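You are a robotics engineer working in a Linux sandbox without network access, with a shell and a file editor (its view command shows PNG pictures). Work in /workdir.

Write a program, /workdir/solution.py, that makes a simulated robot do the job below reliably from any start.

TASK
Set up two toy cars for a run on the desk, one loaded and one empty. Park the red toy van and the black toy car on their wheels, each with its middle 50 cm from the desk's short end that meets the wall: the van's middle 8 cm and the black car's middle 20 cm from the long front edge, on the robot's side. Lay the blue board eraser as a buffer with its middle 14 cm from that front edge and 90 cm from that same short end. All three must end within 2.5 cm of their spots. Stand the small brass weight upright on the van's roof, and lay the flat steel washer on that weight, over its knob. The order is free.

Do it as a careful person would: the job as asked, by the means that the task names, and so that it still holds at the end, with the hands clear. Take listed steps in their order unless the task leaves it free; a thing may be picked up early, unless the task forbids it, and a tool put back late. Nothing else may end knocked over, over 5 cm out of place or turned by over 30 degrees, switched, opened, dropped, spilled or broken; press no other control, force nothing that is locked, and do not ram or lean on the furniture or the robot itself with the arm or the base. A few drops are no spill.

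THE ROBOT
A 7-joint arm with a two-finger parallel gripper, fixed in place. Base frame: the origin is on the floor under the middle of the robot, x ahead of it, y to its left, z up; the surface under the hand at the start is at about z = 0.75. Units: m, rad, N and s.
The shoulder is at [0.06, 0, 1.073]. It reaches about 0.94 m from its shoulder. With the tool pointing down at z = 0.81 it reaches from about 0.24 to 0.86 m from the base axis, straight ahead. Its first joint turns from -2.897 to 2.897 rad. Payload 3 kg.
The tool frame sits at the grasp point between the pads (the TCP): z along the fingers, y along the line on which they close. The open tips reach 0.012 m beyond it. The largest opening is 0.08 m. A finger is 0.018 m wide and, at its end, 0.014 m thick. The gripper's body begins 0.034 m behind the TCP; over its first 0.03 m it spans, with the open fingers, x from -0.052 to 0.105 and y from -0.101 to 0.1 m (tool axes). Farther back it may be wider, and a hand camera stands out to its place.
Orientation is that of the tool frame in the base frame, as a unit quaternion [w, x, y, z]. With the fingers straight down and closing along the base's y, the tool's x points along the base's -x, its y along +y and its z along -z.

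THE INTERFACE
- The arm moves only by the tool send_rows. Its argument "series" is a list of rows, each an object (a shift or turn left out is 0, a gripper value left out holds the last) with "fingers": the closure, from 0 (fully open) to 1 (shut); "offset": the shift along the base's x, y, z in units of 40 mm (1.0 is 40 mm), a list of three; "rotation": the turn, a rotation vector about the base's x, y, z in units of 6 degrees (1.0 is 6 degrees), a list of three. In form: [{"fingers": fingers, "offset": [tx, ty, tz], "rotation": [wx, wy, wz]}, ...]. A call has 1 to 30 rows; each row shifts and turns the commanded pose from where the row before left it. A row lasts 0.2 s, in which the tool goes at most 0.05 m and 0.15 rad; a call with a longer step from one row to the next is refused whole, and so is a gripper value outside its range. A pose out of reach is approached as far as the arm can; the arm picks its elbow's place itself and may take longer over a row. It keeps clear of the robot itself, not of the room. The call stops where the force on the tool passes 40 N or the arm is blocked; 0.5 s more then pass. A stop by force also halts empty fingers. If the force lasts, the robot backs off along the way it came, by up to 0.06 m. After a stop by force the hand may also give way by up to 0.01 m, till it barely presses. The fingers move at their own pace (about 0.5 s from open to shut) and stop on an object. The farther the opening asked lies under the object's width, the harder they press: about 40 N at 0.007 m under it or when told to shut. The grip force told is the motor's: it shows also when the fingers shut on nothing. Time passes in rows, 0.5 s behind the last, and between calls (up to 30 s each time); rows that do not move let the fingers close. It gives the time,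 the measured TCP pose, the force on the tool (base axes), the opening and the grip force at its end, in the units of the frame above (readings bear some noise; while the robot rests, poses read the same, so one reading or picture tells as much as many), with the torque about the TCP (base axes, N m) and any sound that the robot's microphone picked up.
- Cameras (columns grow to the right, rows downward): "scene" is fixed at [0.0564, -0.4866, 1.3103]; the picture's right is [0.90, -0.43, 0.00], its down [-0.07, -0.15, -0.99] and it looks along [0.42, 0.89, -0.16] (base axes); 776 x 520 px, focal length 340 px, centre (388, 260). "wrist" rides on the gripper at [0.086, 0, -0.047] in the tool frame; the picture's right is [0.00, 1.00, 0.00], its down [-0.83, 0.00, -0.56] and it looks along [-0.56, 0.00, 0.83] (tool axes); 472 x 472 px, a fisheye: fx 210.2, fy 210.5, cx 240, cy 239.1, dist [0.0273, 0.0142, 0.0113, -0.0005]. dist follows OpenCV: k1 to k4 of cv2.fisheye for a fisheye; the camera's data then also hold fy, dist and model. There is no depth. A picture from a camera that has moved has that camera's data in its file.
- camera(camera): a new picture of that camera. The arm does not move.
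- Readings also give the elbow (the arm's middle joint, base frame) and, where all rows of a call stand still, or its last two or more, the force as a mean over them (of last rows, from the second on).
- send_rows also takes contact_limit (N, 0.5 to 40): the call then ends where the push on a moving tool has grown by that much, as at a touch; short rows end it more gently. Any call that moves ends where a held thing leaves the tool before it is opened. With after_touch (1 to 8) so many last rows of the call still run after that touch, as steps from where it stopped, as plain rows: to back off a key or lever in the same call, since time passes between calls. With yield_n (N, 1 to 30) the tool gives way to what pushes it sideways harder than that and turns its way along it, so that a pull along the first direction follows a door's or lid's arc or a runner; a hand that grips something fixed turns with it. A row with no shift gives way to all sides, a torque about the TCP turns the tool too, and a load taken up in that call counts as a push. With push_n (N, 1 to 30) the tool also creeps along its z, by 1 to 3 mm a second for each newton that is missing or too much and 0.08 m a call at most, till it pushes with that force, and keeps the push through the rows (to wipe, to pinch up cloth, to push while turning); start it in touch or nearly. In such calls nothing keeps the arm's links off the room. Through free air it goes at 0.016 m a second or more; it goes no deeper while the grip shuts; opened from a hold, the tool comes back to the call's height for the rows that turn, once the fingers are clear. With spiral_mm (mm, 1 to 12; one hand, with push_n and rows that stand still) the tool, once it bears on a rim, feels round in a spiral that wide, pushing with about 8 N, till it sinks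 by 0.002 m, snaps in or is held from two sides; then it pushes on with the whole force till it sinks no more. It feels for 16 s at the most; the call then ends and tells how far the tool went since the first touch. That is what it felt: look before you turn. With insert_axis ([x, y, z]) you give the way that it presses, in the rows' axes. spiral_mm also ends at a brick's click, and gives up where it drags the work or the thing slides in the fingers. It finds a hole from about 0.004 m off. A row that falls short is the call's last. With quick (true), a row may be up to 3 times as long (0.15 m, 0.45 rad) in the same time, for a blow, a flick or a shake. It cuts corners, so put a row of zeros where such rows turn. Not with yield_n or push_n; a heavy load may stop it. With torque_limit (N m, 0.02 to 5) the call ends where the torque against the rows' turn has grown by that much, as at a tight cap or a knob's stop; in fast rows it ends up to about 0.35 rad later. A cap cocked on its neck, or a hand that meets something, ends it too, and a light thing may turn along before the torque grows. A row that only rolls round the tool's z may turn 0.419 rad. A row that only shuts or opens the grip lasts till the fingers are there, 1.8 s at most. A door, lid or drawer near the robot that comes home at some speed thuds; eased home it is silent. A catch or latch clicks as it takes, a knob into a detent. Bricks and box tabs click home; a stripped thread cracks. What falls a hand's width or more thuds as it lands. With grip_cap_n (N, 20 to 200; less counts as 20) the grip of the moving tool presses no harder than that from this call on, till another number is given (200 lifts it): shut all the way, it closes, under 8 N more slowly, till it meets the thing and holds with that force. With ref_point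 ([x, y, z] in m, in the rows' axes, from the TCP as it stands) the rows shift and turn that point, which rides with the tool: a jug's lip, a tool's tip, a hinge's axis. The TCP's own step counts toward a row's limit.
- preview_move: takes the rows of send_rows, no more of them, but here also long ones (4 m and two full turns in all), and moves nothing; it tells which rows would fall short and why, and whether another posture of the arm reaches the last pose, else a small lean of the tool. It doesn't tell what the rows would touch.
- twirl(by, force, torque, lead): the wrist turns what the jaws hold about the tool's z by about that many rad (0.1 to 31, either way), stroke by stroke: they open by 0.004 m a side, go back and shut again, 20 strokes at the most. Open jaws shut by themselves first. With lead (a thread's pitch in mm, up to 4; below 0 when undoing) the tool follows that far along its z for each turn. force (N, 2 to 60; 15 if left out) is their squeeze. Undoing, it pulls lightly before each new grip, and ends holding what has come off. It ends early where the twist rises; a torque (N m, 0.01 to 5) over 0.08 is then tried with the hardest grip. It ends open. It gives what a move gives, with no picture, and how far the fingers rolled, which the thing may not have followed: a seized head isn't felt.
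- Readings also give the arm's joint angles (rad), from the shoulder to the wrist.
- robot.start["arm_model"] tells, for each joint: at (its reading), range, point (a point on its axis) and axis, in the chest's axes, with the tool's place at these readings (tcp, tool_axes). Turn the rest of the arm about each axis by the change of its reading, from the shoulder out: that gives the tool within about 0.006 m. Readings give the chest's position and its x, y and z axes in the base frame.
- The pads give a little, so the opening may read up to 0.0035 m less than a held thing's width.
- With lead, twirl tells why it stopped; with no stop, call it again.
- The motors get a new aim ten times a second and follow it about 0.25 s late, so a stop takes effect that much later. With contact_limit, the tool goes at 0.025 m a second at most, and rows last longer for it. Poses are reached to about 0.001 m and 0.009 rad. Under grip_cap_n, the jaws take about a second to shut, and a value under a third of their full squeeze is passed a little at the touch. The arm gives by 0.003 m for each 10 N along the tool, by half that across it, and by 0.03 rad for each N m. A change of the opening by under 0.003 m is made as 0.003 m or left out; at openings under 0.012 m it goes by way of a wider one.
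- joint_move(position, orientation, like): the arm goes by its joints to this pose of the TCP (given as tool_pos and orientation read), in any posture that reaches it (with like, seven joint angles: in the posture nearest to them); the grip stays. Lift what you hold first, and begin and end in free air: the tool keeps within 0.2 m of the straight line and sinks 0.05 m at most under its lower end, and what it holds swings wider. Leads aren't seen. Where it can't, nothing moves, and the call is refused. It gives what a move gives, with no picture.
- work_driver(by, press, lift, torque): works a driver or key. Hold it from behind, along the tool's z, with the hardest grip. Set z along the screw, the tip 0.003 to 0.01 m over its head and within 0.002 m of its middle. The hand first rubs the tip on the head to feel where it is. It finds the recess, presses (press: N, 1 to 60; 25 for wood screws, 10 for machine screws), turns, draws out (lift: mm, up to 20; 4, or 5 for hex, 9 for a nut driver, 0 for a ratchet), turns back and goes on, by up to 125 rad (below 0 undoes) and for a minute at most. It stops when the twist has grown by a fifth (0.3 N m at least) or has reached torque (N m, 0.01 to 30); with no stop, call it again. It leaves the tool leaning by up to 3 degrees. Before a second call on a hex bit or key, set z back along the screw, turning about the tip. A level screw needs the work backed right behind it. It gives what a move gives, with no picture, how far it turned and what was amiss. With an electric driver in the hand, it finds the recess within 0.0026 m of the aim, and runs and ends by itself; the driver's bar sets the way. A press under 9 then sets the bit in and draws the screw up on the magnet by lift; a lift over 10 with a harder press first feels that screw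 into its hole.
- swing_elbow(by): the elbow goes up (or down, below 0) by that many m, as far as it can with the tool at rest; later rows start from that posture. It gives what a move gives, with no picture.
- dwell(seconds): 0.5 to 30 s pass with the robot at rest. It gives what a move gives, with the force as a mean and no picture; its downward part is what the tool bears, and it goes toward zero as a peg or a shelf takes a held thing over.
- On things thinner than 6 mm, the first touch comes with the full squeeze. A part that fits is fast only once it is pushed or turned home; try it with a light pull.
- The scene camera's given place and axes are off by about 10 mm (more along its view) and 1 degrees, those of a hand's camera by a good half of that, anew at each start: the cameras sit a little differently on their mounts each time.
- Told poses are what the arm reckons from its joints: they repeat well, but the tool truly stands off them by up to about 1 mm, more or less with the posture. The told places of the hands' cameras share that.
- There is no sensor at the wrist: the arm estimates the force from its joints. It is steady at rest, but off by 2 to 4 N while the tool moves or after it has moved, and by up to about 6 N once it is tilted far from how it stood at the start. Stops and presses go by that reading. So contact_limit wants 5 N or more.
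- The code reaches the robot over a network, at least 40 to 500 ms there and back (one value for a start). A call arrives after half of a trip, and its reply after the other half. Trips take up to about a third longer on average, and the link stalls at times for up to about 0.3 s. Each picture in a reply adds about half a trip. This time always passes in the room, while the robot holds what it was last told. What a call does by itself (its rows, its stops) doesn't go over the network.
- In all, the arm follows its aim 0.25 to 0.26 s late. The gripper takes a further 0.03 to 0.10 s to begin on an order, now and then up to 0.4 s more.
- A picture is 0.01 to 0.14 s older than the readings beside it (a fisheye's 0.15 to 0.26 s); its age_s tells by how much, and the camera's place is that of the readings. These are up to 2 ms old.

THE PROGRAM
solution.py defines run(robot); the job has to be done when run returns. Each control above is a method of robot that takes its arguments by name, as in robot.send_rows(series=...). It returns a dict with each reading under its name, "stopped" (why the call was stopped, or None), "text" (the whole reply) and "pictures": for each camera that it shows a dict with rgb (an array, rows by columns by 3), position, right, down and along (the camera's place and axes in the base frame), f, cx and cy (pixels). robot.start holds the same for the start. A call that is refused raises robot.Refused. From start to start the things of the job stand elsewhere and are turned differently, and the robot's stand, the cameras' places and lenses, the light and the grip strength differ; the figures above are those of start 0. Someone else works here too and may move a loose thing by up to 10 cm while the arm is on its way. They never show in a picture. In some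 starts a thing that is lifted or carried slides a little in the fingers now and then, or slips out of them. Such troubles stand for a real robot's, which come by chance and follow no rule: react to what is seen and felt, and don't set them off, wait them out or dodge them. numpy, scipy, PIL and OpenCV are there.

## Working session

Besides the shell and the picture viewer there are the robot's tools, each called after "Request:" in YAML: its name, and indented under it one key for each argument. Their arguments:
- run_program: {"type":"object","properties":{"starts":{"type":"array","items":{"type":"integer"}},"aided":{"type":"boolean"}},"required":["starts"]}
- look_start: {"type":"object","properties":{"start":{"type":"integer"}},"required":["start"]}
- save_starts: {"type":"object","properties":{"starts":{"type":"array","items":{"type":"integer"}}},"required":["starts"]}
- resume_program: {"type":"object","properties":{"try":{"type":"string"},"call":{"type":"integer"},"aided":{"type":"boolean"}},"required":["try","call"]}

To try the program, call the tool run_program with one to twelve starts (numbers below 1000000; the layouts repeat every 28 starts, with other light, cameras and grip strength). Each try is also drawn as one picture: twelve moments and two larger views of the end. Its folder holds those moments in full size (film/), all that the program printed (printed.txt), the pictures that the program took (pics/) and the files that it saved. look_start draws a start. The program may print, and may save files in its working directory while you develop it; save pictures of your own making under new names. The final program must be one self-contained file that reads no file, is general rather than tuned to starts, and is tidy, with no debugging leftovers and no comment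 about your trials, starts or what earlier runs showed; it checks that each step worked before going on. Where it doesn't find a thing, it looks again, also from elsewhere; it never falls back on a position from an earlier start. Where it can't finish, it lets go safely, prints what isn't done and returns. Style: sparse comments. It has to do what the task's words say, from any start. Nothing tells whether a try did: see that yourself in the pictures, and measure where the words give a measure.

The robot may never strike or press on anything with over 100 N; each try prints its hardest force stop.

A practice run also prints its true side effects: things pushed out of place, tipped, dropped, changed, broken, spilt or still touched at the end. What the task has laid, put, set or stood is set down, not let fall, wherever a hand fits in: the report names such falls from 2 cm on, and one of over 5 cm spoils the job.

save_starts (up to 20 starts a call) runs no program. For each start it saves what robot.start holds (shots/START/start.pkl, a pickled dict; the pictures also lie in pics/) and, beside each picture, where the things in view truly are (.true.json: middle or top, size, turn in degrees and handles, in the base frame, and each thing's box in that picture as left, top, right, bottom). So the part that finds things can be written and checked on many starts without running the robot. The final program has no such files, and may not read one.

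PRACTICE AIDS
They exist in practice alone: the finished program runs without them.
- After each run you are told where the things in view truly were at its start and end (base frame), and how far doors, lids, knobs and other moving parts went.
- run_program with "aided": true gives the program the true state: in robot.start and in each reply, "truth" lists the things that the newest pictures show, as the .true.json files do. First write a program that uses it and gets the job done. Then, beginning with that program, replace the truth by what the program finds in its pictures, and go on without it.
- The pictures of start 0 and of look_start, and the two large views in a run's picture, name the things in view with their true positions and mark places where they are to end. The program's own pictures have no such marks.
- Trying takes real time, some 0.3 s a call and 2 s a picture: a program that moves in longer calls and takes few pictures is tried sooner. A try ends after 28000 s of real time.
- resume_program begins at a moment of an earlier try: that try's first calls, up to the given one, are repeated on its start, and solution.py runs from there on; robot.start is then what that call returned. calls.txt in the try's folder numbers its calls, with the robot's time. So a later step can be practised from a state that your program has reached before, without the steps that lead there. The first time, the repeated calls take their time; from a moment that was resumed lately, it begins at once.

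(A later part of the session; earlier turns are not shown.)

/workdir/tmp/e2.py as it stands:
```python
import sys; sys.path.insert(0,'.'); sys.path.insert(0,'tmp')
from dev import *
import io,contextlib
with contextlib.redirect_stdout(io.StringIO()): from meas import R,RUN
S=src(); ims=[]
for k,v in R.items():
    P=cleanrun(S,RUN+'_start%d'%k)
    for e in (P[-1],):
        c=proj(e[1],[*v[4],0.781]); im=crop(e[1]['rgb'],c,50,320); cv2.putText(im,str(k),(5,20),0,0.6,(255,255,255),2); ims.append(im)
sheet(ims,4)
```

View /workdir/tmp/w.png

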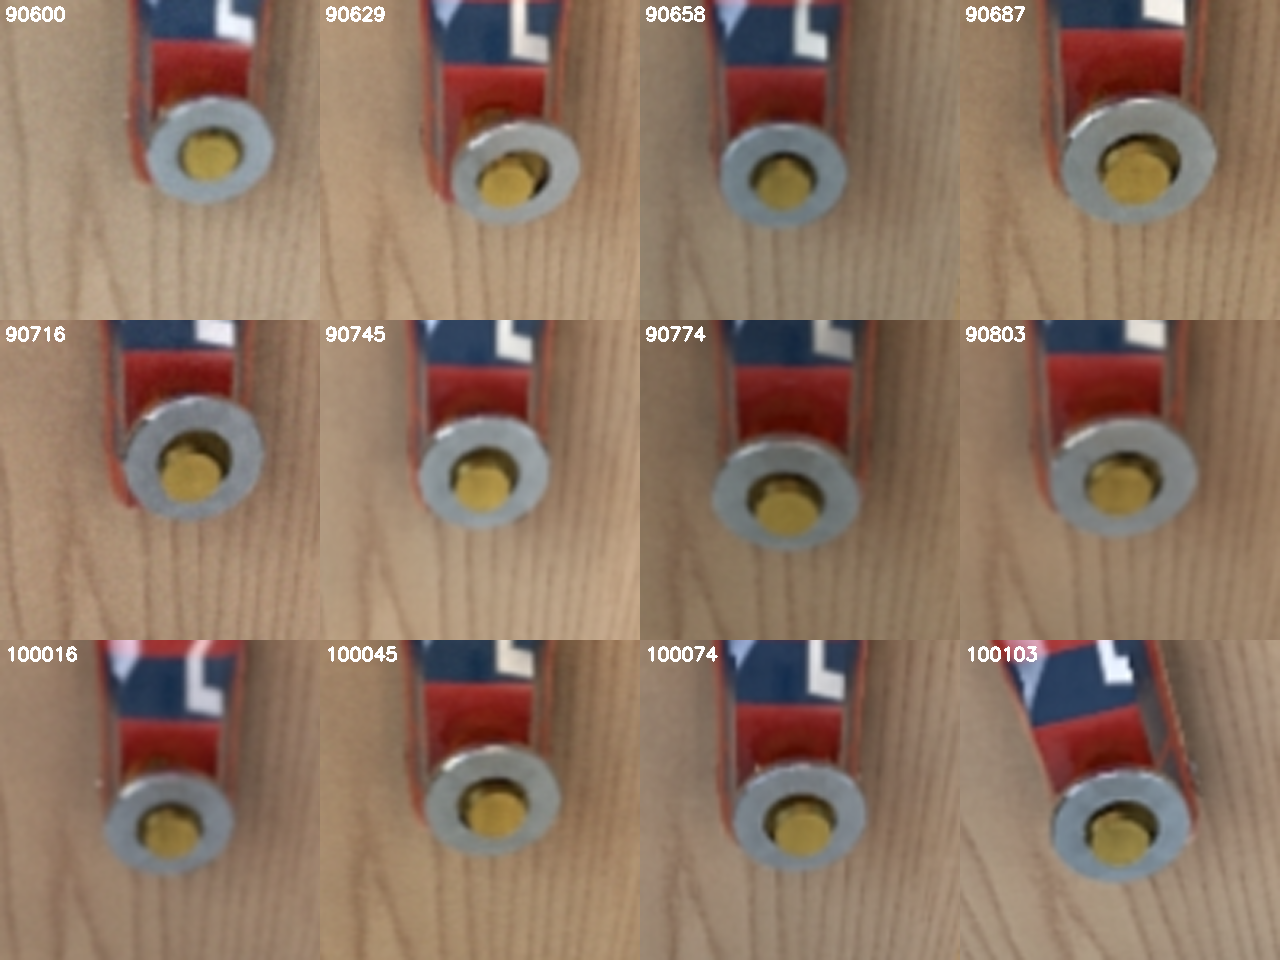

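Request:
run_program:
  starts: [100132,100161,100190,100219,100248,100277,100306,100335,100364,100393,100422,100451]

```text
start 100132: the program ran to its end; ended at 594 s after 258 calls; force stops 0; side effects: none; picture: runs/078_start100132/film.png
truly, at the start (base frame, m): red toy van middle [0.629, 0.224, 0.764], turned 45.0 degrees; oak desk middle [0.752, 0.349, 0.375], turned 45.0 degrees; black toy car middle [0.792, 0.318, 0.762], turned -17.0 degrees; board eraser middle [0.521, 0.325, 0.764], turned 45.0 degrees; twenty gram weight middle [0.407, 0.301, 0.758], turned -59.0 degrees; washer middle [0.607, 0.016, 0.751], turned 22.0 degrees; microphone mute key middle [0.54, 0.476, 0.925], slid to -0.0 (shut 0.0, open 0.002); microphone head middle [0.54, 0.476, 0.87], turned to -0.0 degrees (shut 0.0, open 35.0); portable drive middle [0.706, 0.3, 0.761], turned 124.0 degrees; blue toy car middle [0.649, 0.384, 0.762], turned -56.0 degrees; desk microphone middle [0.54, 0.476, 0.8], turned 45.0 degrees; white bottle cap middle [0.654, 0.513, 0.76], turned 45.0 degrees; top right desk drawer middle [0.472, 0.408, 0.614], slid to 0.0 (shut 0.0, open 0.4)
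truly, at the end (base frame, m): red toy van middle [0.249, 0.429, 0.764], turned -46.0 degrees; oak desk middle [0.752, 0.349, 0.375], turned 45.0 degrees; black toy car middle [0.334, 0.515, 0.762], turned -45.0 degrees; board eraser middle [0.574, 0.188, 0.764], turned 44.0 degrees; twenty gram weight middle [0.241, 0.437, 0.782], turned -59.0 degrees; washer middle [0.238, 0.437, 0.785], turned 25.0 degrees; microphone head middle [0.54, 0.476, 0.87], turned to -0.0 degrees (shut 0.0, open 35.0); kit leaflet middle [0.443, 0.598, 0.751], its own corners [[0.453, 0.508, 0.75], [0.531, 0.578, 0.751], [0.432, 0.688, 0.75], [0.354, 0.618, 0.75]], 100% lying open; desk microphone middle [0.54, 0.476, 0.8], turned 45.0 degrees; phone home key middle [0.433, 0.716, 0.761], slid to -0.0 (shut 0.0, open 0.002); open bead bag middle [0.3, 0.818, 0.759]; top right desk drawer middle [0.472, 0.408, 0.614], slid to 0.0 (shut 0.0, open 0.4); pen middle [0.489, 0.746, 0.765], turned 48.0 degrees
truly, parts that move: microphone mute key slides from 0 (shut) to 2 (open) mm: -0 at the start, -0 to -0 on the way, -0 at the end; microphone head turns from 0 (shut) to 35 (open) degrees: -0 at the start, -0 to -0 on the way, -0 at the end; top right desk drawer slides from 0 (shut) to 400 (open) mm: 0 at the start, 0 to 0 on the way, 0 at the end; top left desk drawer slides from 0 (shut) to 400 (open) mm: 0 at the start, 0 to 0 on the way, 0 at the end; phone home key slides from 0 (shut) to 2 (open) mm: -0 at the start, -0 to -0 on the way, -0 at the end; monitor screen turns from 0 (shut) to 15 (open) degrees: -0 at the start, -0 to -0 on the way, -0 at the end; red van rear left wheel turns from 0 (shut) to 360 (open) degrees: 0 at the start, -0.7 to 3.6 on the way, 3.6 at the end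; red van front left wheel turns from 0 (shut) to 360 (open) degrees: 0 at the start, -2.9 to 1.5 on the way, 1.5 at the end
Done.

start 100161: the program ran to its end; ended at 625 s after 258 calls; force stops 0; side effects: none; picture: runs/078_start100161/film.png
truly, at the start (base frame, m): red toy van middle [0.643, 0.223, 0.764], turned 45.0 degrees; oak desk middle [0.752, 0.349, 0.375], turned 45.0 degrees; black toy car middle [0.792, 0.318, 0.762], turned -17.0 degrees; board eraser middle [0.383, 0.423, 0.764], turned 45.0 degrees; twenty gram weight middle [0.523, 0.393, 0.758], turned -150.0 degrees; washer middle [0.647, 0.005, 0.751], turned -27.0 degrees
truly, at the end (base frame, m): red toy van middle [0.248, 0.432, 0.764], turned -45.0 degrees; oak desk middle [0.752, 0.349, 0.375], turned 45.0 degrees; black toy car middle [0.333, 0.517, 0.762], turned -45.0 degrees; board eraser middle [0.573, 0.19, 0.764], turned 45.0 degrees; twenty gram weight middle [0.238, 0.439, 0.782], turned 180.0 degrees; washer middle [0.238, 0.438, 0.785], turned -29.0 degrees; black car front right wheel middle [0.343, 0.493, 0.756], turned to -0.8 degrees (shut 0.0, open 360.0); microphone mute key middle [0.54, 0.476, 0.925], slid to -0.0 (shut 0.0, open 0.002); microphone head middle [0.54, 0.476, 0.87], turned to -0.0 degrees (shut 0.0, open 35.0); kit leaflet middle [0.443, 0.598, 0.751], its own corners [[0.453, 0.508, 0.75], [0.531, 0.578, 0.751], [0.432, 0.688, 0.75], [0.354, 0.618, 0.75]], 100% lying open; desk microphone middle [0.54, 0.476, 0.8], turned 45.0 degrees; phone home key middle [0.433, 0.716, 0.761], slid to -0.0 (shut 0.0, open 0.002); open bead bag middle [0.3, 0.818, 0.759]; top right desk drawer middle [0.472, 0.408, 0.614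], slid to 0.0 (shut 0.0, open 0.4); pen middle [0.489, 0.746, 0.765], turned 48.0 degrees
truly, parts that move: microphone mute key slides from 0 (shut) to 2 (open) mm: -0 at the start, -0 to -0 on the way, -0 at the end; microphone head turns from 0 (shut) to 35 (open) degrees: -0 at the start, -0 to -0 on the way, -0 at the end; top left desk drawer slides from 0 (shut) to 400 (open) mm: 0 at the start, 0 to 0 on the way, 0 at the end; phone home key slides from 0 (shut) to 2 (open) mm: -0 at the start, -0 to -0 on the way, -0 at the end; monitor screen turns from 0 (shut) to 15 (open) degrees: -0 at the start, -0 to -0 on the way, -0 at the end; top right desk drawer slides from 0 (shut) to 400 (open) mm: 0 at the start, 0 to 0 on the way, 0 at the end; monitor power key slides from 0 (shut) to 2 (open) mm: -0 at the start, -0 to -0 on the way, -0 at the end; red van rear right wheel turns from 0 (shut) to 360 (open) degrees: 0 at the start, -25.6 to 0 on the way, -25.5 at the end
red van: it slipped from the fingers
Done.

start 100190: the program ran to its end; ended at 540 s after 258 calls; force stops 0; side effects: none; picture: runs/078_start100190/film.png
truly, at the start (base frame, m): red toy van middle [0.633, 0.19, 0.764], turned 45.0 degrees; oak desk middle [0.752, 0.349, 0.375], turned 45.0 degrees; black toy car middle [0.792, 0.318, 0.762], turned -17.0 degrees; board eraser middle [0.344, 0.373, 0.764], turned 45.0 degrees; twenty gram weight middle [0.479, 0.251, 0.758], turned -103.0 degrees; washer middle [0.509, 0.087, 0.751], turned -126.0 degrees; microphone mute key middle [0.54, 0.476, 0.925], slid to -0.0 (shut 0.0, open 0.002); microphone head middle [0.54, 0.476, 0.87], turned to -0.0 degrees (shut 0.0, open 35.0); kit leaflet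 middle [0.443, 0.598, 0.751], its own corners [[0.453, 0.508, 0.75], [0.531, 0.578, 0.751], [0.432, 0.688, 0.75], [0.354, 0.618, 0.75]], 100% lying open; desk microphone middle [0.54, 0.476, 0.8], turned 45.0 degrees; phone home key middle [0.433, 0.716, 0.761], slid to -0.0 (shut 0.0, open 0.002)
truly, at the end (base frame, m): red toy van middle [0.248, 0.433, 0.764], turned -46.0 degrees; oak desk middle [0.752, 0.349, 0.375], turned 45.0 degrees; black toy car middle [0.333, 0.515, 0.762], turned -45.0 degrees; board eraser middle [0.573, 0.19, 0.764], turned 45.0 degrees; twenty gram weight middle [0.24, 0.44, 0.782], turned -104.0 degrees; washer middle [0.239, 0.44, 0.785], turned -124.0 degrees; black car front right wheel middle [0.343, 0.492, 0.756], turned to 2.3 degrees (shut 0.0, open 360.0); microphone mute key middle [0.54, 0.476, 0.925], slid to -0.0 (shut 0.0, open 0.002); microphone head middle [0.54, 0.476, 0.87], turned to -0.0 degrees (shut 0.0, open 35.0); kit leaflet middle [0.443, 0.598, 0.751], its own corners [[0.453, 0.508, 0.75], [0.531, 0.578, 0.751], [0.432, 0.688, 0.75], [0.354, 0.618, 0.75]], 100% lying open; desk microphone middle [0.54, 0.476, 0.8], turned 45.0 degrees; phone home key middle [0.433, 0.716, 0.761], slid to -0.0 (shut 0.0, open 0.002); open bead bag middle [0.3, 0.818, 0.759]; top right desk drawer middle [0.472, 0.408, 0.614], slid to 0.0 (shut 0.0, open 0.4); pen middle [0.489, 0.746, 0.765], turned 48.0 degrees
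truly, parts that move: microphone mute key slides from 0 (shut) to 2 (open) mm: -0 at the start, -0 to -0 on the way, -0 at the end; microphone head turns from 0 (shut) to 35 (open) degrees: -0 at the start, -0 to -0 on the way, -0 at the end; phone home key slides from 0 (shut) to 2 (open) mm: -0 at the start, -0 to -0 on the way, -0 at the end; top left desk drawer slides from 0 (shut) to 400 (open) mm: 0 at the start, 0 to 0 on the way, 0 at the end; monitor screen turns from 0 (shut) to 15 (open) degrees: -0 at the start, -0 to -0 on the way, -0 at the end; top right desk drawer slides from 0 (shut) to 400 (open) mm: 0 at the start, 0 to 0 on the way, 0 at the end; red van rear left wheel turns from 0 (shut) to 360 (open) degrees: 0 at the start, -5.3 to 2 on the way, -5.3 at the end; monitor power key slides from 0 (shut) to 2 (open) mm: -0 at the start, -0 to -0 on the way, -0 at the end
washer: it slipped from the fingers
Done.

start 100219: the program ran to its end; ended at 591 s after 276 calls; force stops 0; side effects: none; picture: runs/078_start100219/film.png
truly, at the start (base frame, m): red toy van middle [0.541, 0.091, 0.764], turned 45.0 degrees; oak desk middle [0.717, 0.313, 0.375], turned 45.0 degrees; black toy car middle [0.757, 0.283, 0.762], turned -17.0 degrees; board eraser middle [0.373, 0.215, 0.764], turned 45.0 degrees; twenty gram weight middle [0.441, 0.29, 0.758], turned -151.0 degrees; washer middle [0.566, 0.027, 0.751], turned 159.0 degrees; microphone mute key middle [0.504, 0.44, 0.925], slid to -0.0 (shut 0.0, open 0.002); microphone head middle [0.504, 0.44, 0.87], turned to -0.0 degrees (shut 0.0, open 35.0); desk microphone middle [0.504, 0.44, 0.8], turned 45.0 degrees; kit leaflet middle [0.407, 0.563, 0.751],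 its own corners [[0.418, 0.473, 0.75], [0.496, 0.543, 0.751], [0.397, 0.653, 0.75], [0.319, 0.583, 0.75]], 100% lying open; microphone cord middle [0.582, 0.574, 0.781]; white bottle cap middle [0.619, 0.477, 0.76], turned 45.0 degrees; blue toy car middle [0.614, 0.349, 0.762], turned -56.0 degrees; phone home key middle [0.398, 0.68, 0.761], slid to -0.0 (shut 0.0, open 0.002); pen middle [0.453, 0.711, 0.765], turned 48.0 degrees; paper scrap middle [0.627, 0.556, 0.751], its own corners [[0.609, 0.526, 0.751], [0.663, 0.551, 0.751], [0.646, 0.587, 0.751], [0.592, 0.562, 0.75]], 100% lying open
truly, at the end (base frame, m): red toy van middle [0.211, 0.398, 0.764], turned -45.0 degrees; oak desk middle [0.717, 0.313, 0.375], turned 45.0 degrees; black toy car middle [0.298, 0.481, 0.762], turned -45.0 degrees; board eraser middle [0.538, 0.155, 0.764], turned 45.0 degrees; twenty gram weight middle [0.204, 0.407, 0.782], turned -147.0 degrees; washer middle [0.204, 0.407, 0.785], turned 163.0 degrees; black car front right wheel middle [0.308, 0.457, 0.756], turned to 4.4 degrees (shut 0.0, open 360.0); microphone head middle [0.504, 0.44, 0.87], turned to -0.0 degrees (shut 0.0, open 35.0); kit leaflet middle [0.407, 0.563, 0.751], its own corners [[0.418, 0.473, 0.75], [0.496, 0.543, 0.751], [0.397, 0.653, 0.75], [0.319, 0.583, 0.75]], 100% lying open; desk microphone middle [0.504, 0.44, 0.8], turned 45.0 degrees; phone home key middle [0.398, 0.68, 0.761], slid to -0.0 (shut 0.0, open 0.002); open bead bag middle [0.265, 0.782, 0.759]; top right desk drawer middle [0.437, 0.373, 0.614], slid to 0.0 (shut 0.0, open 0.4); pen middle [0.453, 0.711, 0.765], turned 48.0 degrees
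truly, parts that move: microphone mute key slides from 0 (shut) to 2 (open) mm: -0 at the start, -0 to -0 on the way, -0 at the end; microphone head turns from 0 (shut) to 35 (open) degrees: -0 at the start, -0 to -0 on the way, -0 at the end; phone home key slides from 0 (shut) to 2 (open) mm: -0 at the start, -0 to -0 on the way, -0 at the end; top left desk drawer slides from 0 (shut) to 400 (open) mm: 0 at the start, 0 to 0 on the way, 0 at the end; monitor screen turns from 0 (shut) to 15 (open) degrees: -0 at the start, -0 to -0 on the way, -0 at the end; top right desk drawer slides from 0 (shut) to 400 (open) mm: 0 at the start, 0 to 0 on the way, 0 at the end; red van rear left wheel turns from 0 (shut) to 360 (open) degrees: 0 at the start, -16.5 to 0.6 on the way, -16.5 at the end; red van front left wheel turns from 0 (shut) to 360 (open) degrees: 0 at the start, -16.2 to 2.3 on the way, -16.2 at the end
washer: the fingers did not get the washer
Done.

start 100248: the program ran to its end; ended at 606 s after 254 calls; force stops 0; side effects: none; picture: runs/078_start100248/film.png
truly, at the start (base frame, m): red toy van middle [0.513, 0.18, 0.764], turned 45.0 degrees; oak desk middle [0.717, 0.384, 0.375], turned 45.0 degrees; black toy car middle [0.757, 0.354, 0.762], turned -17.0 degrees; board eraser middle [0.307, 0.443, 0.764], turned 45.0 degrees; twenty gram weight middle [0.606, 0.1, 0.758], turned 114.0 degrees; washer middle [0.626, 0.077, 0.751], turned -137.0 degrees; microphone mute key middle [0.504, 0.511, 0.925], slid to -0.0 (shut 0.0, open 0.002); microphone head middle [0.504, 0.511, 0.87], turned to -0.0 degrees (shut 0.0, open 35.0); portable drive middle [0.671, 0.335, 0.761], turned 124.0 degrees
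truly, at the end (base frame, m): red toy van middle [0.212, 0.468, 0.764], turned -46.0 degrees; oak desk middle [0.717, 0.384, 0.375], turned 45.0 degrees; black toy car middle [0.298, 0.553, 0.762], turned -45.0 degrees; board eraser middle [0.537, 0.226, 0.764], turned 45.0 degrees; twenty gram weight middle [0.205, 0.476, 0.782], turned -161.0 degrees; washer middle [0.205, 0.476, 0.785], turned -138.0 degrees; microphone head middle [0.504, 0.511, 0.87], turned to -0.0 degrees (shut 0.0, open 35.0); kit leaflet middle [0.407, 0.634, 0.751], its own corners [[0.418, 0.543, 0.75], [0.496, 0.614, 0.751], [0.397, 0.724, 0.75], [0.319, 0.653, 0.75]], 100% lying open; desk microphone middle [0.504, 0.511, 0.8], turned 45.0 degrees; phone home key middle [0.397, 0.751, 0.761], slid to -0.0 (shut 0.0, open 0.002); open bead bag middle [0.264, 0.853, 0.759]; top right desk drawer middle [0.437, 0.444, 0.614], slid to 0.0 (shut 0.0, open 0.4); pen middle [0.453, 0.781, 0.765], turned 48.0 degrees
truly, parts that move: microphone mute key slides from 0 (shut) to 2 (open) mm: -0 at the start, -0 to -0 on the way, -0 at the end; microphone head turns from 0 (shut) to 35 (open) degrees: -0 at the start, -0 to -0 on the way, -0 at the end; phone home key slides from 0 (shut) to 2 (open) mm: -0 at the start, -0 to -0 on the way, -0 at the end; top left desk drawer slides from 0 (shut) to 400 (open) mm: 0 at the start, 0 to 0 on the way, 0 at the end; monitor screen turns from 0 (shut) to 15 (open) degrees: -0 at the start, -0 to -0 on the way, -0 at the end; top right desk drawer slides from 0 (shut) to 400 (open) mm: 0 at the start, 0 to 0 on the way, 0 at the end; red van front left wheel turns from 0 (shut) to 360 (open) degrees: 0 at the start, -3 to 0.1 on the way, -3 at the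 end; red van rear left wheel turns from 0 (shut) to 360 (open) degrees: 0 at the start, -3 to 0.1 on the way, -3 at the end
black car: it slipped from the fingers
Done.

start 100277: the program ran to its end; ended at 676 s after 278 calls; force stops 0; side effects: none; picture: runs/078_start100277/film.png
truly, at the start (base frame, m): red toy van middle [0.569, 0.17, 0.764], turned 45.0 degrees; oak desk middle [0.787, 0.384, 0.375], turned 45.0 degrees; black toy car middle [0.827, 0.354, 0.762], turned -17.0 degrees; board eraser middle [0.484, 0.351, 0.764], turned 45.0 degrees; twenty gram weight middle [0.409, 0.361, 0.758], turned 116.0 degrees; washer middle [0.497, 0.243, 0.751], turned 117.0 degrees
truly, at the end (base frame, m): red toy van middle [0.284, 0.466, 0.764], turned -46.0 degrees; oak desk middle [0.787, 0.384, 0.375], turned 45.0 degrees; black toy car middle [0.37, 0.551, 0.762], turned -45.0 degrees; board eraser middle [0.608, 0.225, 0.764], turned 45.0 degrees; twenty gram weight middle [0.275, 0.474, 0.782], turned 115.0 degrees; washer middle [0.274, 0.474, 0.785], turned 117.0 degrees; microphone head middle [0.575, 0.511, 0.87], turned to -0.0 degrees (shut 0.0, open 35.0); kit leaflet middle [0.478, 0.634, 0.751], its own corners [[0.489, 0.543, 0.75], [0.567, 0.614, 0.751], [0.467, 0.724, 0.75], [0.389, 0.653, 0.75]], 100% lying open; desk microphone middle [0.575, 0.511, 0.8], turned 45.0 degrees; open bead bag middle [0.335, 0.853, 0.759]; top right desk drawer middle [0.508, 0.444, 0.614], slid to 0.0 (shut 0.0, open 0.4); pen middle [0.524, 0.781, 0.765], turned 48.0 degrees
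truly, parts that move: microphone head turns from 0 (shut) to 35 (open) degrees: -0 at the start, -0 to -0 on the way, -0 at the end; top left desk drawer slides from 0 (shut) to 400 (open) mm: 0 at the start, 0 to 0 on the way, 0 at the end; microphone mute key slides from 0 (shut) to 2 (open) mm: -0 at the start, -0 to -0 on the way, -0 at the end; red van rear left wheel turns from 0 (shut) to 360 (open) degrees: 0 at the start, -160 to 0 on the way, -160 at the end; red van front left wheel turns from 0 (shut) to 360 (open) degrees: 0 at the start, 0 to 117.3 on the way, 116.6 at the end; phone home key slides from 0 (shut) to 2 (open) mm: -0 at the start, -0 to -0 on the way, -0 at the end; monitor screen turns from 0 (shut) to 15 (open) degrees: -0 at the start, -0 to -0 on the way, -0 at the end; top right desk drawer slides from 0 (shut) to 400 (open) mm: 0 at the start, 0 to 0 on the way, 0 at the end
red van: it slipped from the fingers
Done.

start 100306: the program ran to its end; ended at 561 s after 280 calls; force stops 0; side effects: none; picture: runs/078_start100306/film.png
truly, at the start (base frame, m): red toy van middle [0.636, 0.266, 0.764], turned 45.0 degrees; oak desk middle [0.752, 0.42, 0.375], turned 45.0 degrees; black toy car middle [0.817, 0.392, 0.762], turned -17.0 degrees; board eraser middle [0.536, 0.361, 0.764], turned 45.0 degrees; twenty gram weight middle [0.321, 0.469, 0.758], turned 45.0 degrees; washer middle [0.548, 0.134, 0.751], turned -15.0 degrees; microphone mute key middle [0.54, 0.546, 0.925], slid to -0.0 (shut 0.0, open 0.002); microphone head middle [0.54, 0.546, 0.87], turned to -0.0 degrees (shut 0.0, open 35.0); kit leaflet middle [0.443, 0.669, 0.751], its own corners [[0.453, 0.579, 0.75], [0.531, 0.649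, 0.751], [0.432, 0.759, 0.75], [0.354, 0.689, 0.75]], 100% lying open
truly, at the end (base frame, m): red toy van middle [0.247, 0.505, 0.764], turned -45.0 degrees; oak desk middle [0.752, 0.42, 0.375], turned 45.0 degrees; black toy car middle [0.335, 0.586, 0.762], turned -45.0 degrees; board eraser middle [0.573, 0.261, 0.764], turned 45.0 degrees; twenty gram weight middle [0.238, 0.512, 0.782], turned 60.0 degrees; washer middle [0.237, 0.513, 0.785], turned -14.0 degrees; black car front right wheel middle [0.344, 0.562, 0.756], turned to -3.1 degrees (shut 0.0, open 360.0); microphone mute key middle [0.54, 0.546, 0.925], slid to -0.0 (shut 0.0, open 0.002); microphone head middle [0.54, 0.546, 0.87], turned to -0.0 degrees (shut 0.0, open 35.0); kit leaflet middle [0.443, 0.669, 0.751], its own corners [[0.453, 0.579, 0.75], [0.531, 0.649, 0.751], [0.432, 0.759, 0.75], [0.354, 0.689, 0.75]], 100% lying open; desk microphone middle [0.54, 0.546, 0.8], turned 45.0 degrees; phone home key middle [0.433, 0.786, 0.761], slid to -0.0 (shut 0.0, open 0.002); open bead bag middle [0.3, 0.889, 0.759]; top right desk drawer middle [0.472, 0.479, 0.614], slid to 0.0 (shut 0.0, open 0.4); pen middle [0.489, 0.817, 0.765], turned 48.0 degrees
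truly, parts that move: microphone mute key slides from 0 (shut) to 2 (open) mm: -0 at the start, -0 to -0 on the way, -0 at the end; microphone head turns from 0 (shut) to 35 (open) degrees: -0 at the start, -0 to -0 on the way, -0 at the end; phone home key slides from 0 (shut) to 2 (open) mm: -0 at the start, -0 to -0 on the way, -0 at the end; top right desk drawer slides from 0 (shut) to 400 (open) mm: 0 at the start, 0 to 0 on the way, 0 at the end; top left desk drawer slides from 0 (shut) to 400 (open) mm: 0 at the start, 0 to 0 on the way, 0 at the end; red van rear left wheel turns from 0 (shut) to 360 (open) degrees: 0 at the start, -4 to 0 on the way, -4 at the end; monitor power key slides from 0 (shut) to 2 (open) mm: -0 at the start, -0 to -0 on the way, -0 at the end; red van rear right wheel turns from 0 (shut) to 360 (open) degrees: 0 at the start, -4.1 to 0 on the way, -4.1 at the end
washer: it slipped from the fingers
Done.

start 100335: the program ran to its end; ended at 604 s after 254 calls; force stops 0; side effects: none; picture: runs/078_start100335/film.png
truly, at the start (base frame, m): red toy van middle [0.599, 0.153, 0.764], turned 45.0 degrees; oak desk middle [0.787, 0.384, 0.375], turned 45.0 degrees; black toy car middle [0.827, 0.353, 0.762], turned -17.0 degrees; board eraser middle [0.403, 0.379, 0.764], turned 45.0 degrees; twenty gram weight middle [0.414, 0.266, 0.758], turned -94.0 degrees; washer middle [0.637, 0.061, 0.751], turned -157.0 degrees; microphone mute key middle [0.575, 0.511, 0.925], slid to -0.0 (shut 0.0, open 0.002); microphone head middle [0.575, 0.511, 0.87], turned to -0.0 degrees (shut 0.0, open 35.0); desk microphone middle [0.575, 0.511, 0.8], turned 45.0 degrees; kit leaflet middle [0.478, 0.633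, 0.751], its own corners [[0.489, 0.543, 0.75], [0.567, 0.614, 0.751], [0.468, 0.724, 0.75], [0.39, 0.653, 0.75]], 100% lying open; blue toy car middle [0.685, 0.42, 0.762], turned -56.0 degrees; white bottle cap middle [0.69, 0.548, 0.76], turned 45.0 degrees; microphone cord middle [0.653, 0.645, 0.781]; top right desk drawer middle [0.508, 0.444, 0.614], slid to 0.0 (shut 0.0, open 0.4)
truly, at the end (base frame, m): red toy van middle [0.285, 0.466, 0.764], turned -45.0 degrees; oak desk middle [0.787, 0.384, 0.375], turned 45.0 degrees; black toy car middle [0.371, 0.55, 0.762], turned -45.0 degrees; board eraser middle [0.608, 0.223, 0.764], turned 45.0 degrees; twenty gram weight middle [0.276, 0.473, 0.782], turned -93.0 degrees; washer middle [0.276, 0.473, 0.785], turned -126.0 degrees; black car front right wheel middle [0.38, 0.526, 0.756], turned to -6.5 degrees (shut 0.0, open 360.0); microphone head middle [0.575, 0.511, 0.87], turned to -0.0 degrees (shut 0.0, open 35.0); kit leaflet middle [0.478, 0.633, 0.751], its own corners [[0.489, 0.543, 0.75], [0.567, 0.614, 0.751], [0.468, 0.724, 0.75], [0.39, 0.653, 0.75]], 100% lying open; desk microphone middle [0.575, 0.511, 0.8], turned 45.0 degrees; phone home key middle [0.468, 0.751, 0.761], slid to -0.0 (shut 0.0, open 0.002); open bead bag middle [0.335, 0.853, 0.759]; top right desk drawer middle [0.508, 0.444, 0.614], slid to 0.0 (shut 0.0, open 0.4); pen middle [0.524, 0.781, 0.765], turned 48.0 degrees
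truly, parts that move: microphone mute key slides from 0 (shut) to 2 (open) mm: -0 at the start, -0 to -0 on the way, -0 at the end; microphone head turns from 0 (shut) to 35 (open) degrees: -0 at the start, -0 to -0 on the way, -0 at the end; top right desk drawer slides from 0 (shut) to 400 (open) mm: 0 at the start, 0 to 0 on the way, 0 at the end; top left desk drawer slides from 0 (shut) to 400 (open) mm: 0 at the start, 0 to 0 on the way, 0 at the end; phone home key slides from 0 (shut) to 2 (open) mm: -0 at the start, -0 to -0 on the way, -0 at the end; monitor screen turns from 0 (shut) to 15 (open) degrees: -0 at the start, -0 to -0 on the way, -0 at the end; red van front left wheel turns from 0 (shut) to 360 (open) degrees: 0 at the start, -0.3 to 0.1 on the way, 0.1 at the end; red van rear left wheel turns from 0 (shut) to 360 (open) degrees: 0 at the start, -2.1 to 0 on the way, -1.8 at the end
washer: the fingers did not get the washer
Done.

start 100364: the program ran to its end; ended at 594 s after 292 calls; force stops 0; side effects: none; picture: runs/078_start100364/film.png
truly, at the start (base frame, m): red toy van middle [0.656, 0.235, 0.764], turned 45.0 degrees; oak desk middle [0.787, 0.384, 0.375], turned 45.0 degrees; black toy car middle [0.827, 0.353, 0.762], turned -17.0 degrees; board eraser middle [0.455, 0.317, 0.764], turned 45.0 degrees; twenty gram weight middle [0.61, 0.426, 0.758], turned 77.0 degrees; washer middle [0.574, 0.141, 0.751], turned 51.0 degrees; microphone mute key middle [0.575, 0.511, 0.925], slid to -0.0 (shut 0.0, open 0.002); microphone head middle [0.575, 0.511, 0.87], turned to -0.0 degrees (shut 0.0, open 35.0); portable drive middle [0.742, 0.335, 0.761], turned 124.0 degrees; blue toy car middle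 [0.685, 0.42, 0.762], turned -56.0 degrees; desk microphone middle [0.575, 0.511, 0.8], turned 45.0 degrees
truly, at the end (base frame, m): red toy van middle [0.286, 0.465, 0.764], turned -45.0 degrees; oak desk middle [0.787, 0.384, 0.375], turned 45.0 degrees; black toy car middle [0.372, 0.55, 0.762], turned -46.0 degrees; board eraser middle [0.61, 0.224, 0.764], turned 45.0 degrees; twenty gram weight middle [0.277, 0.473, 0.782], turned 77.0 degrees; washer middle [0.276, 0.473, 0.785], turned 52.0 degrees; black car front right wheel middle [0.381, 0.526, 0.756], turned to 0.1 degrees (shut 0.0, open 360.0); microphone head middle [0.575, 0.511, 0.87], turned to -0.0 degrees (shut 0.0, open 35.0); kit leaflet middle [0.478, 0.633, 0.751], its own corners [[0.489, 0.543, 0.75], [0.567, 0.614, 0.751], [0.468, 0.724, 0.75], [0.39, 0.653, 0.75]], 100% lying open; desk microphone middle [0.575, 0.511, 0.8], turned 45.0 degrees; phone home key middle [0.468, 0.751, 0.761], slid to -0.0 (shut 0.0, open 0.002); open bead bag middle [0.335, 0.853, 0.759]; top right desk drawer middle [0.508, 0.444, 0.614], slid to 0.0 (shut 0.0, open 0.4); pen middle [0.524, 0.781, 0.765], turned 48.0 degrees
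truly, parts that move: microphone mute key slides from 0 (shut) to 2 (open) mm: -0 at the start, -0 to -0 on the way, -0 at the end; microphone head turns from 0 (shut) to 35 (open) degrees: -0 at the start, -0 to -0 on the way, -0 at the end; phone home key slides from 0 (shut) to 2 (open) mm: -0 at the start, -0 to -0 on the way, -0 at the end; top left desk drawer slides from 0 (shut) to 400 (open) mm: 0 at the start, 0 to 0 on the way, 0 at the end; monitor screen turns from 0 (shut) to 15 (open) degrees: -0 at the start, -0 to -0 on the way, -0 at the end; top right desk drawer slides from 0 (shut) to 400 (open) mm: 0 at the start, 0 to 0 on the way, 0 at the end; red van rear left wheel turns from 0 (shut) to 360 (open) degrees: 0 at the start, -0.7 to 0.5 on the way, -0.7 at the end; red van front left wheel turns from 0 (shut) to 360 (open) degrees: 0 at the start, 0 to 1.1 on the way, 0 at the end
brass weight: the brass weight has moved
Done.

start 100393: the program ran to its end; ended at 600 s after 229 calls; force stops 0; side effects: none; picture: runs/078_start100393/film.png
truly, at the start (base frame, m): red toy van middle [0.595, 0.165, 0.764], turned 45.0 degrees; oak desk middle [0.717, 0.313, 0.375], turned 45.0 degrees; black toy car middle [0.757, 0.283, 0.762], turned -17.0 degrees; board eraser middle [0.415, 0.159, 0.764], turned 45.0 degrees; twenty gram weight middle [0.269, 0.258, 0.758], turned -44.0 degrees; washer middle [0.636, 0.015, 0.751], turned 65.0 degrees; microphone mute key middle [0.504, 0.44, 0.925], slid to -0.0 (shut 0.0, open 0.002); microphone head middle [0.504, 0.44, 0.87], turned to -0.0 degrees (shut 0.0, open 35.0); desk microphone middle [0.504, 0.44, 0.8], turned 45.0 degrees; kit leaflet middle [0.407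, 0.563, 0.751], its own corners [[0.418, 0.473, 0.75], [0.496, 0.543, 0.751], [0.397, 0.653, 0.75], [0.319, 0.583, 0.75]], 100% lying open; blue toy car middle [0.614, 0.349, 0.762], turned -56.0 degrees; white bottle cap middle [0.619, 0.477, 0.76], turned 45.0 degrees; microphone cord middle [0.582, 0.574, 0.781]; portable drive middle [0.671, 0.265, 0.761], turned 124.0 degrees
truly, at the end (base frame, m): red toy van middle [0.215, 0.395, 0.764], turned -45.0 degrees; oak desk middle [0.717, 0.313, 0.375], turned 45.0 degrees; black toy car middle [0.301, 0.48, 0.762], turned -45.0 degrees; board eraser middle [0.54, 0.154, 0.764], turned 45.0 degrees; twenty gram weight middle [0.206, 0.402, 0.782], turned 137.0 degrees; washer middle [0.205, 0.401, 0.785], turned 64.0 degrees; black car front right wheel middle [0.31, 0.456, 0.756], turned to -1.4 degrees (shut 0.0, open 360.0); microphone head middle [0.504, 0.44, 0.87], turned to -0.0 degrees (shut 0.0, open 35.0); kit leaflet middle [0.407, 0.563, 0.751], its own corners [[0.418, 0.473, 0.75], [0.496, 0.543, 0.751], [0.397, 0.653, 0.75], [0.319, 0.583, 0.75]], 100% lying open; desk microphone middle [0.504, 0.44, 0.8], turned 45.0 degrees; phone home key middle [0.398, 0.68, 0.761], slid to -0.0 (shut 0.0, open 0.002); open bead bag middle [0.265, 0.782, 0.759]; top right desk drawer middle [0.437, 0.373, 0.614], slid to 0.0 (shut 0.0, open 0.4); pen middle [0.453, 0.711, 0.765], turned 48.0 degrees
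truly, parts that move: microphone mute key slides from 0 (shut) to 2 (open) mm: -0 at the start, -0 to -0 on the way, -0 at the end; microphone head turns from 0 (shut) to 35 (open) degrees: -0 at the start, -0 to -0 on the way, -0 at the end; top left desk drawer slides from 0 (shut) to 400 (open) mm: 0 at the start, 0 to 0 on the way, 0 at the end; phone home key slides from 0 (shut) to 2 (open) mm: -0 at the start, -0 to -0 on the way, -0 at the end; monitor screen turns from 0 (shut) to 15 (open) degrees: -0 at the start, -0 to -0 on the way, -0 at the end; top right desk drawer slides from 0 (shut) to 400 (open) mm: 0 at the start, 0 to 0 on the way, 0 at the end; red van rear left wheel turns from 0 (shut) to 360 (open) degrees: 0 at the start, -4.8 to 0.1 on the way, -4.8 at the end; monitor power key slides from 0 (shut) to 2 (open) mm: -0 at the start, -0 to -0 on the way, -0 at the end
Done.

start 100422: the program ran to its end; ended at 632 s after 289 calls; force stops 0; side effects: none; picture: runs/078_start100422/film.png
truly, at the start (base frame, m): red toy van middle [0.633, 0.224, 0.764], turned 45.0 degrees; oak desk middle [0.752, 0.349, 0.375], turned 45.0 degrees; black toy car middle [0.792, 0.318, 0.762], turned -17.0 degrees; board eraser middle [0.387, 0.421, 0.764], turned 45.0 degrees; twenty gram weight middle [0.402, 0.368, 0.758], turned 74.0 degrees; washer middle [0.724, -0.115, 0.751], turned 107.0 degrees
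truly, at the end (base frame, m): red toy van middle [0.248, 0.431, 0.764], turned -45.0 degrees; oak desk middle [0.752, 0.349, 0.375], turned 45.0 degrees; black toy car middle [0.334, 0.513, 0.762], turned -45.0 degrees; board eraser middle [0.574, 0.188, 0.764], turned 45.0 degrees; twenty gram weight middle [0.239, 0.44, 0.782], turned 164.0 degrees; washer middle [0.239, 0.439, 0.785], turned 116.0 degrees; black car front right wheel middle [0.343, 0.49, 0.756], turned to -2.9 degrees (shut 0.0, open 360.0); microphone head middle [0.54, 0.476, 0.87], turned to -0.0 degrees (shut 0.0, open 35.0); kit leaflet middle [0.443, 0.598, 0.751], its own corners [[0.453, 0.508, 0.75], [0.531, 0.578, 0.751], [0.432, 0.688, 0.75], [0.354, 0.618, 0.75]], 100% lying open; desk microphone middle [0.54, 0.476, 0.8], turned 45.0 degrees; phone home key middle [0.433, 0.716, 0.761], slid to -0.0 (shut 0.0, open 0.002); open bead bag middle [0.3, 0.818, 0.759]; top right desk drawer middle [0.472, 0.408, 0.614], slid to 0.0 (shut 0.0, open 0.4); pen middle [0.489, 0.746, 0.765], turned 48.0 degrees
truly, parts that move: microphone mute key slides from 0 (shut) to 2 (open) mm: -0 at the start, -0 to -0 on the way, -0 at the end; microphone head turns from 0 (shut) to 35 (open) degrees: -0 at the start, -0 to -0 on the way, -0 at the end; top left desk drawer slides from 0 (shut) to 400 (open) mm: 0 at the start, 0 to 0 on the way, 0 at the end; phone home key slides from 0 (shut) to 2 (open) mm: -0 at the start, -0 to -0 on the way, -0 at the end; monitor screen turns from 0 (shut) to 15 (open) degrees: -0 at the start, -0 to -0 on the way, -0 at the end; top right desk drawer slides from 0 (shut) to 400 (open) mm: 0 at the start, 0 to 0 on the way, 0 at the end; red van rear left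 wheel turns from 0 (shut) to 360 (open) degrees: 0 at the start, -6 to 8.2 on the way, -6 at the end; monitor power key slides from 0 (shut) to 2 (open) mm: -0 at the start, -0 to -0 on the way, -0 at the end
Done.

start 100451: the program ran to its end; ended at 816 s after 349 calls; force stops 0; side effects: none; picture: runs/078_start100451/film.png
truly, at the start (base frame, m): red toy van middle [0.646, 0.123, 0.764], turned 45.0 degrees; oak desk middle [0.752, 0.278, 0.375], turned 45.0 degrees; black toy car middle [0.792, 0.247, 0.762], turned -17.0 degrees; board eraser middle [0.357, 0.347, 0.764], turned 45.0 degrees; twenty gram weight middle [0.518, 0.054, 0.758], turned 18.0 degrees; washer middle [0.67, -0.067, 0.751], turned -164.0 degrees; microphone mute key middle [0.54, 0.405, 0.925], slid to -0.0 (shut 0.0, open 0.002); portable drive middle [0.707, 0.229, 0.761], turned 124.0 degrees; microphone head middle [0.54, 0.405, 0.87], turned to -0.0 degrees (shut 0.0, open 35.0); blue toy car middle [0.649, 0.314, 0.762], turned -56.0 degrees; desk microphone middle [0.54, 0.405, 0.8], turned 45.0 degrees
truly, at the end (base frame, m): red toy van middle [0.248, 0.359, 0.764], turned -45.0 degrees; oak desk middle [0.752, 0.278, 0.375], turned 45.0 degrees; black toy car middle [0.336, 0.446, 0.762], turned -46.0 degrees; board eraser middle [0.573, 0.117, 0.764], turned 45.0 degrees; twenty gram weight middle [0.238, 0.366, 0.782], turned 19.0 degrees; washer middle [0.238, 0.366, 0.785], turned -132.0 degrees; microphone mute key middle [0.54, 0.405, 0.925], slid to -0.0 (shut 0.0, open 0.002); microphone head middle [0.54, 0.405, 0.87], turned to -0.0 degrees (shut 0.0, open 35.0); kit leaflet middle [0.443, 0.527, 0.751], its own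 corners [[0.453, 0.437, 0.75], [0.531, 0.507, 0.751], [0.432, 0.618, 0.75], [0.354, 0.547, 0.75]], 100% lying open; desk microphone middle [0.54, 0.405, 0.8], turned 45.0 degrees; open bead bag middle [0.3, 0.747, 0.759]; top right desk drawer middle [0.472, 0.338, 0.614], slid to 0.0 (shut 0.0, open 0.4); pen middle [0.489, 0.675, 0.765], turned 48.0 degrees
truly, parts that move: microphone mute key slides from 0 (shut) to 2 (open) mm: -0 at the start, -0 to -0 on the way, -0 at the end; microphone head turns from 0 (shut) to 35 (open) degrees: -0 at the start, -0 to -0 on the way, -0 at the end; top left desk drawer slides from 0 (shut) to 400 (open) mm: 0 at the start, 0 to 0 on the way, 0 at the end; phone home key slides from 0 (shut) to 2 (open) mm: -0 at the start, -0 to -0 on the way, -0 at the end; monitor screen turns from 0 (shut) to 15 (open) degrees: -0 at the start, -0 to -0 on the way, -0 at the end; top right desk drawer slides from 0 (shut) to 400 (open) mm: 0 at the start, 0 to 0 on the way, 0 at the end; monitor power key slides from 0 (shut) to 2 (open) mm: -0 at the start, -0 to -0 on the way, -0 at the end; black car front left wheel turns from 0 (shut) to 360 (open) degrees: 0 at the start, 0 to 15.3 on the way, 10.4 at the end
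red van: the eraser has moved
red van: it slipped from the fingers
black car: it slipped from the fingers
Done.
```

```bash
cd /workdir && cmp solution.py cand_077.py && echo same; sed -n 1,22p solution.py; echo ...; grep -n '#' solution.py; echo; grep -n 'print(' solution.py; python - <<'P'
import ast,re
s=open('/workdir/solution.py').read(); t=ast.parse(s)
names=[n.name for n in ast.walk(t) if isinstance(n,(ast.FunctionDef,ast.ClassDef))]+[x.id for n in t.body if isinstance(n,ast.Assign) for tg in n.targets for x in ast.walk(tg) if isinstance(x,ast.Name)]
names+=[a.asname or a.name for n in t.body if isinstance(n,(ast.Import,ast.ImportFrom)) for a in n.names]
print('unused:',[n for n in set(names) if len(re.findall(r'\b%s\b'%n,s))<2])
P
```

```text
same
"""Park two toy cars and an eraser on the desk, and load the van with a weight and a washer."""
import itertools
from collections import namedtuple

import cv2
import numpy as np
from scipy import ndimage
from scipy.optimize import least_squares, minimize
from scipy.sparse import csr_matrix
from scipy.sparse.csgraph import dijkstra
from scipy.spatial.transform import Rotation

TOP = 0.75
TIP = 0.012
LENS = np.array([0.0857, 0.0, -0.0467])


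def heading(deg):
    return np.array([np.cos(np.radians(deg)), np.sin(np.radians(deg))])


def bearing(vec):
...
370:# Convex parts about each thing's middle; -1 marks a hole.
523:        # A circle suits a lying weight fairly well, too.
537:RIM = 0.032  # width of the desk's rounded front edge
600:        # A small patch afloat is only where dark things line up.
834:# Carried this high, a slipping thing drops clear of the fingers instead of jamming under them.
836:ROOF = -0.011  # from the van's middle to its roof's
837:SHOULDER = 0.0093  # height of the weight's body, under the knob
838:ON_END = -45.0  # the tilt that stands an overturned car on its far end
839:STRETCH = 0.008  # the arm's reserve beyond its easy reach
841:# Where the camera stands for the survey: u, v and yaw from the front edge's direction.
883:            # Far out, a car may have to be taken a little askew; only by its middle, or it rolls away.
910:    # Looking
951:        # The rounded edges turn dark a little inside the outline.
986:        # Dark clutter would pass for the black car, or hide its outline.
999:            # A toppled van shows its dark underside.
1100:    # Handling
1160:        # A washer on the desk is so flat that the tips have to feel for the top.
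1172:            # Fingers that closed on after a slip would shoot the car away.
1270:    # The steps of the job
1346:            # A car on its side can be rolled best with its roof toward the robot.
1399:        # A slide that reads the same after a fresh grip is the camera's error.
1411:                # The roof is small, and a nudge is enough to roll the van.

607:        self.fixed[self.footprint(thing, 0.005)] = -1
609:        self.fixed[self.footprint(thing, 0.014) & ~ndimage.binary_opening(clutter, np.ones((3, 3)))] = -1
615:    def footprint(self, thing, margin=0.0):
624:            area = self.footprint(thing)
1000:            lead = spot(CAR, views, points, allowed & ~self.room.footprint(self.things[CAR], 0.012)[cells], clutter=clutter)
1327:                on_goal = name in GOAL and (room.footprint(self.at_goal(name), 0.024) & room.footprint(other)).any()
1333:        area = self.room.footprint(other)
1446:            print(f"{name}: {trouble}")
1471:        print(f"Stopped: {trouble}")
1475:    print("Not done: " + ", ".join(left) if left else "Done.")
unused: []
```

```bash
cd /workdir && cmp solution.py cand_077.py && echo same && cat > tmp/meas.py <<'P'
import numpy as np
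# start: desk, van, car, eraser, weight, washer (from the reports)
RUN='078'
R={100132:[(.752,.349),(.249,.429),(.334,.515),(.574,.188),(.241,.437),(.238,.437)],
100161:[(.752,.349),(.248,.432),(.333,.517),(.573,.19),(.238,.439),(.238,.438)],
100190:[(.752,.349),(.248,.433),(.333,.515),(.573,.19),(.24,.44),(.239,.44)],
100219:[(.717,.313),(.211,.398),(.298,.481),(.538,.155),(.204,.407),(.204,.407)],
100248:[(.717,.384),(.212,.468),(.298,.553),(.537,.226),(.205,.476),(.205,.476)],
100277:[(.787,.384),(.284,.466),(.37,.551),(.608,.225),(.275,.474),(.274,.474)],
100306:[(.752,.42),(.247,.505),(.335,.586),(.573,.261),(.238,.512),(.237,.513)],
100335:[(.787,.384),(.285,.466),(.371,.55),(.608,.223),(.276,.473),(.276,.473)],
100364:[(.787,.384),(.286,.465),(.372,.55),(.61,.224),(.277,.473),(.276,.473)],
100393:[(.717,.313),(.215,.395),(.301,.48),(.54,.154),(.206,.402),(.205,.401)],
100422:[(.752,.349),(.248,.431),(.334,.513),(.574,.188),(.239,.44),(.239,.439)],
100451:[(.752,.278),(.248,.359),(.336,.446),(.573,.117),(.238,.366),(.238,.366)]}
G=np.array([(-.504,.083),(-.419,.168),(-.179,-.158)])
for k,v in R.items():
    v=np.array(v); print(k,np.round(1000*np.linalg.norm(v[1:4]-v[0]-G,axis=1),1),'washer-weight',round(1000*np.linalg.norm(v[4]-v[5]),1),'weight-van',round(1000*np.linalg.norm(v[4]-v[1]),1))
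P
python tmp/meas.py && python tmp/e2.py; cat runs/07[78]_*/printed.txt | sort | uniq -c; grep -l slipped runs/07[78]_*/printed.txt | wc -l
```

```text
same
100132 [3.2 2.2 3.2] washer-weight 3.0 weight-van 11.3
100161 [0. 0. 1.] washer-weight 1.0 weight-van 12.2
100190 [1. 2. 1.] washer-weight 1.0 weight-van 10.6
100219 [2.8 0.  0. ] washer-weight 0.0 weight-van 11.4
100248 [1.4 1.  1. ] washer-weight 0.0 weight-van 10.6
100277 [1.4 2.2 1. ] washer-weight 1.0 weight-van 12.0
100306 [2.2 2.8 1. ] washer-weight 1.4 weight-van 11.4
100335 [2.2 3.6 3. ] washer-weight 0.0 weight-van 11.4
100364 [3.6 4.5 2.8] washer-weight 1.0 weight-van 12.0
100393 [2.2 3.2 2.2] washer-weight 1.4 weight-van 11.4
100422 [1.  4.1 3.2] washer-weight 1.0 weight-van 12.7
100451 [2. 3. 3.] washer-weight 0.0 weight-van 12.2
     24 Done.
      4 black car: it slipped from the fingers
      1 brass weight: it slipped from the fingers
      1 brass weight: the brass weight has moved
      4 red van: it slipped from the fingers
      1 red van: the eraser has moved
      4 washer: it slipped from the fingers
      4 washer: the fingers did not get the washer
10
```

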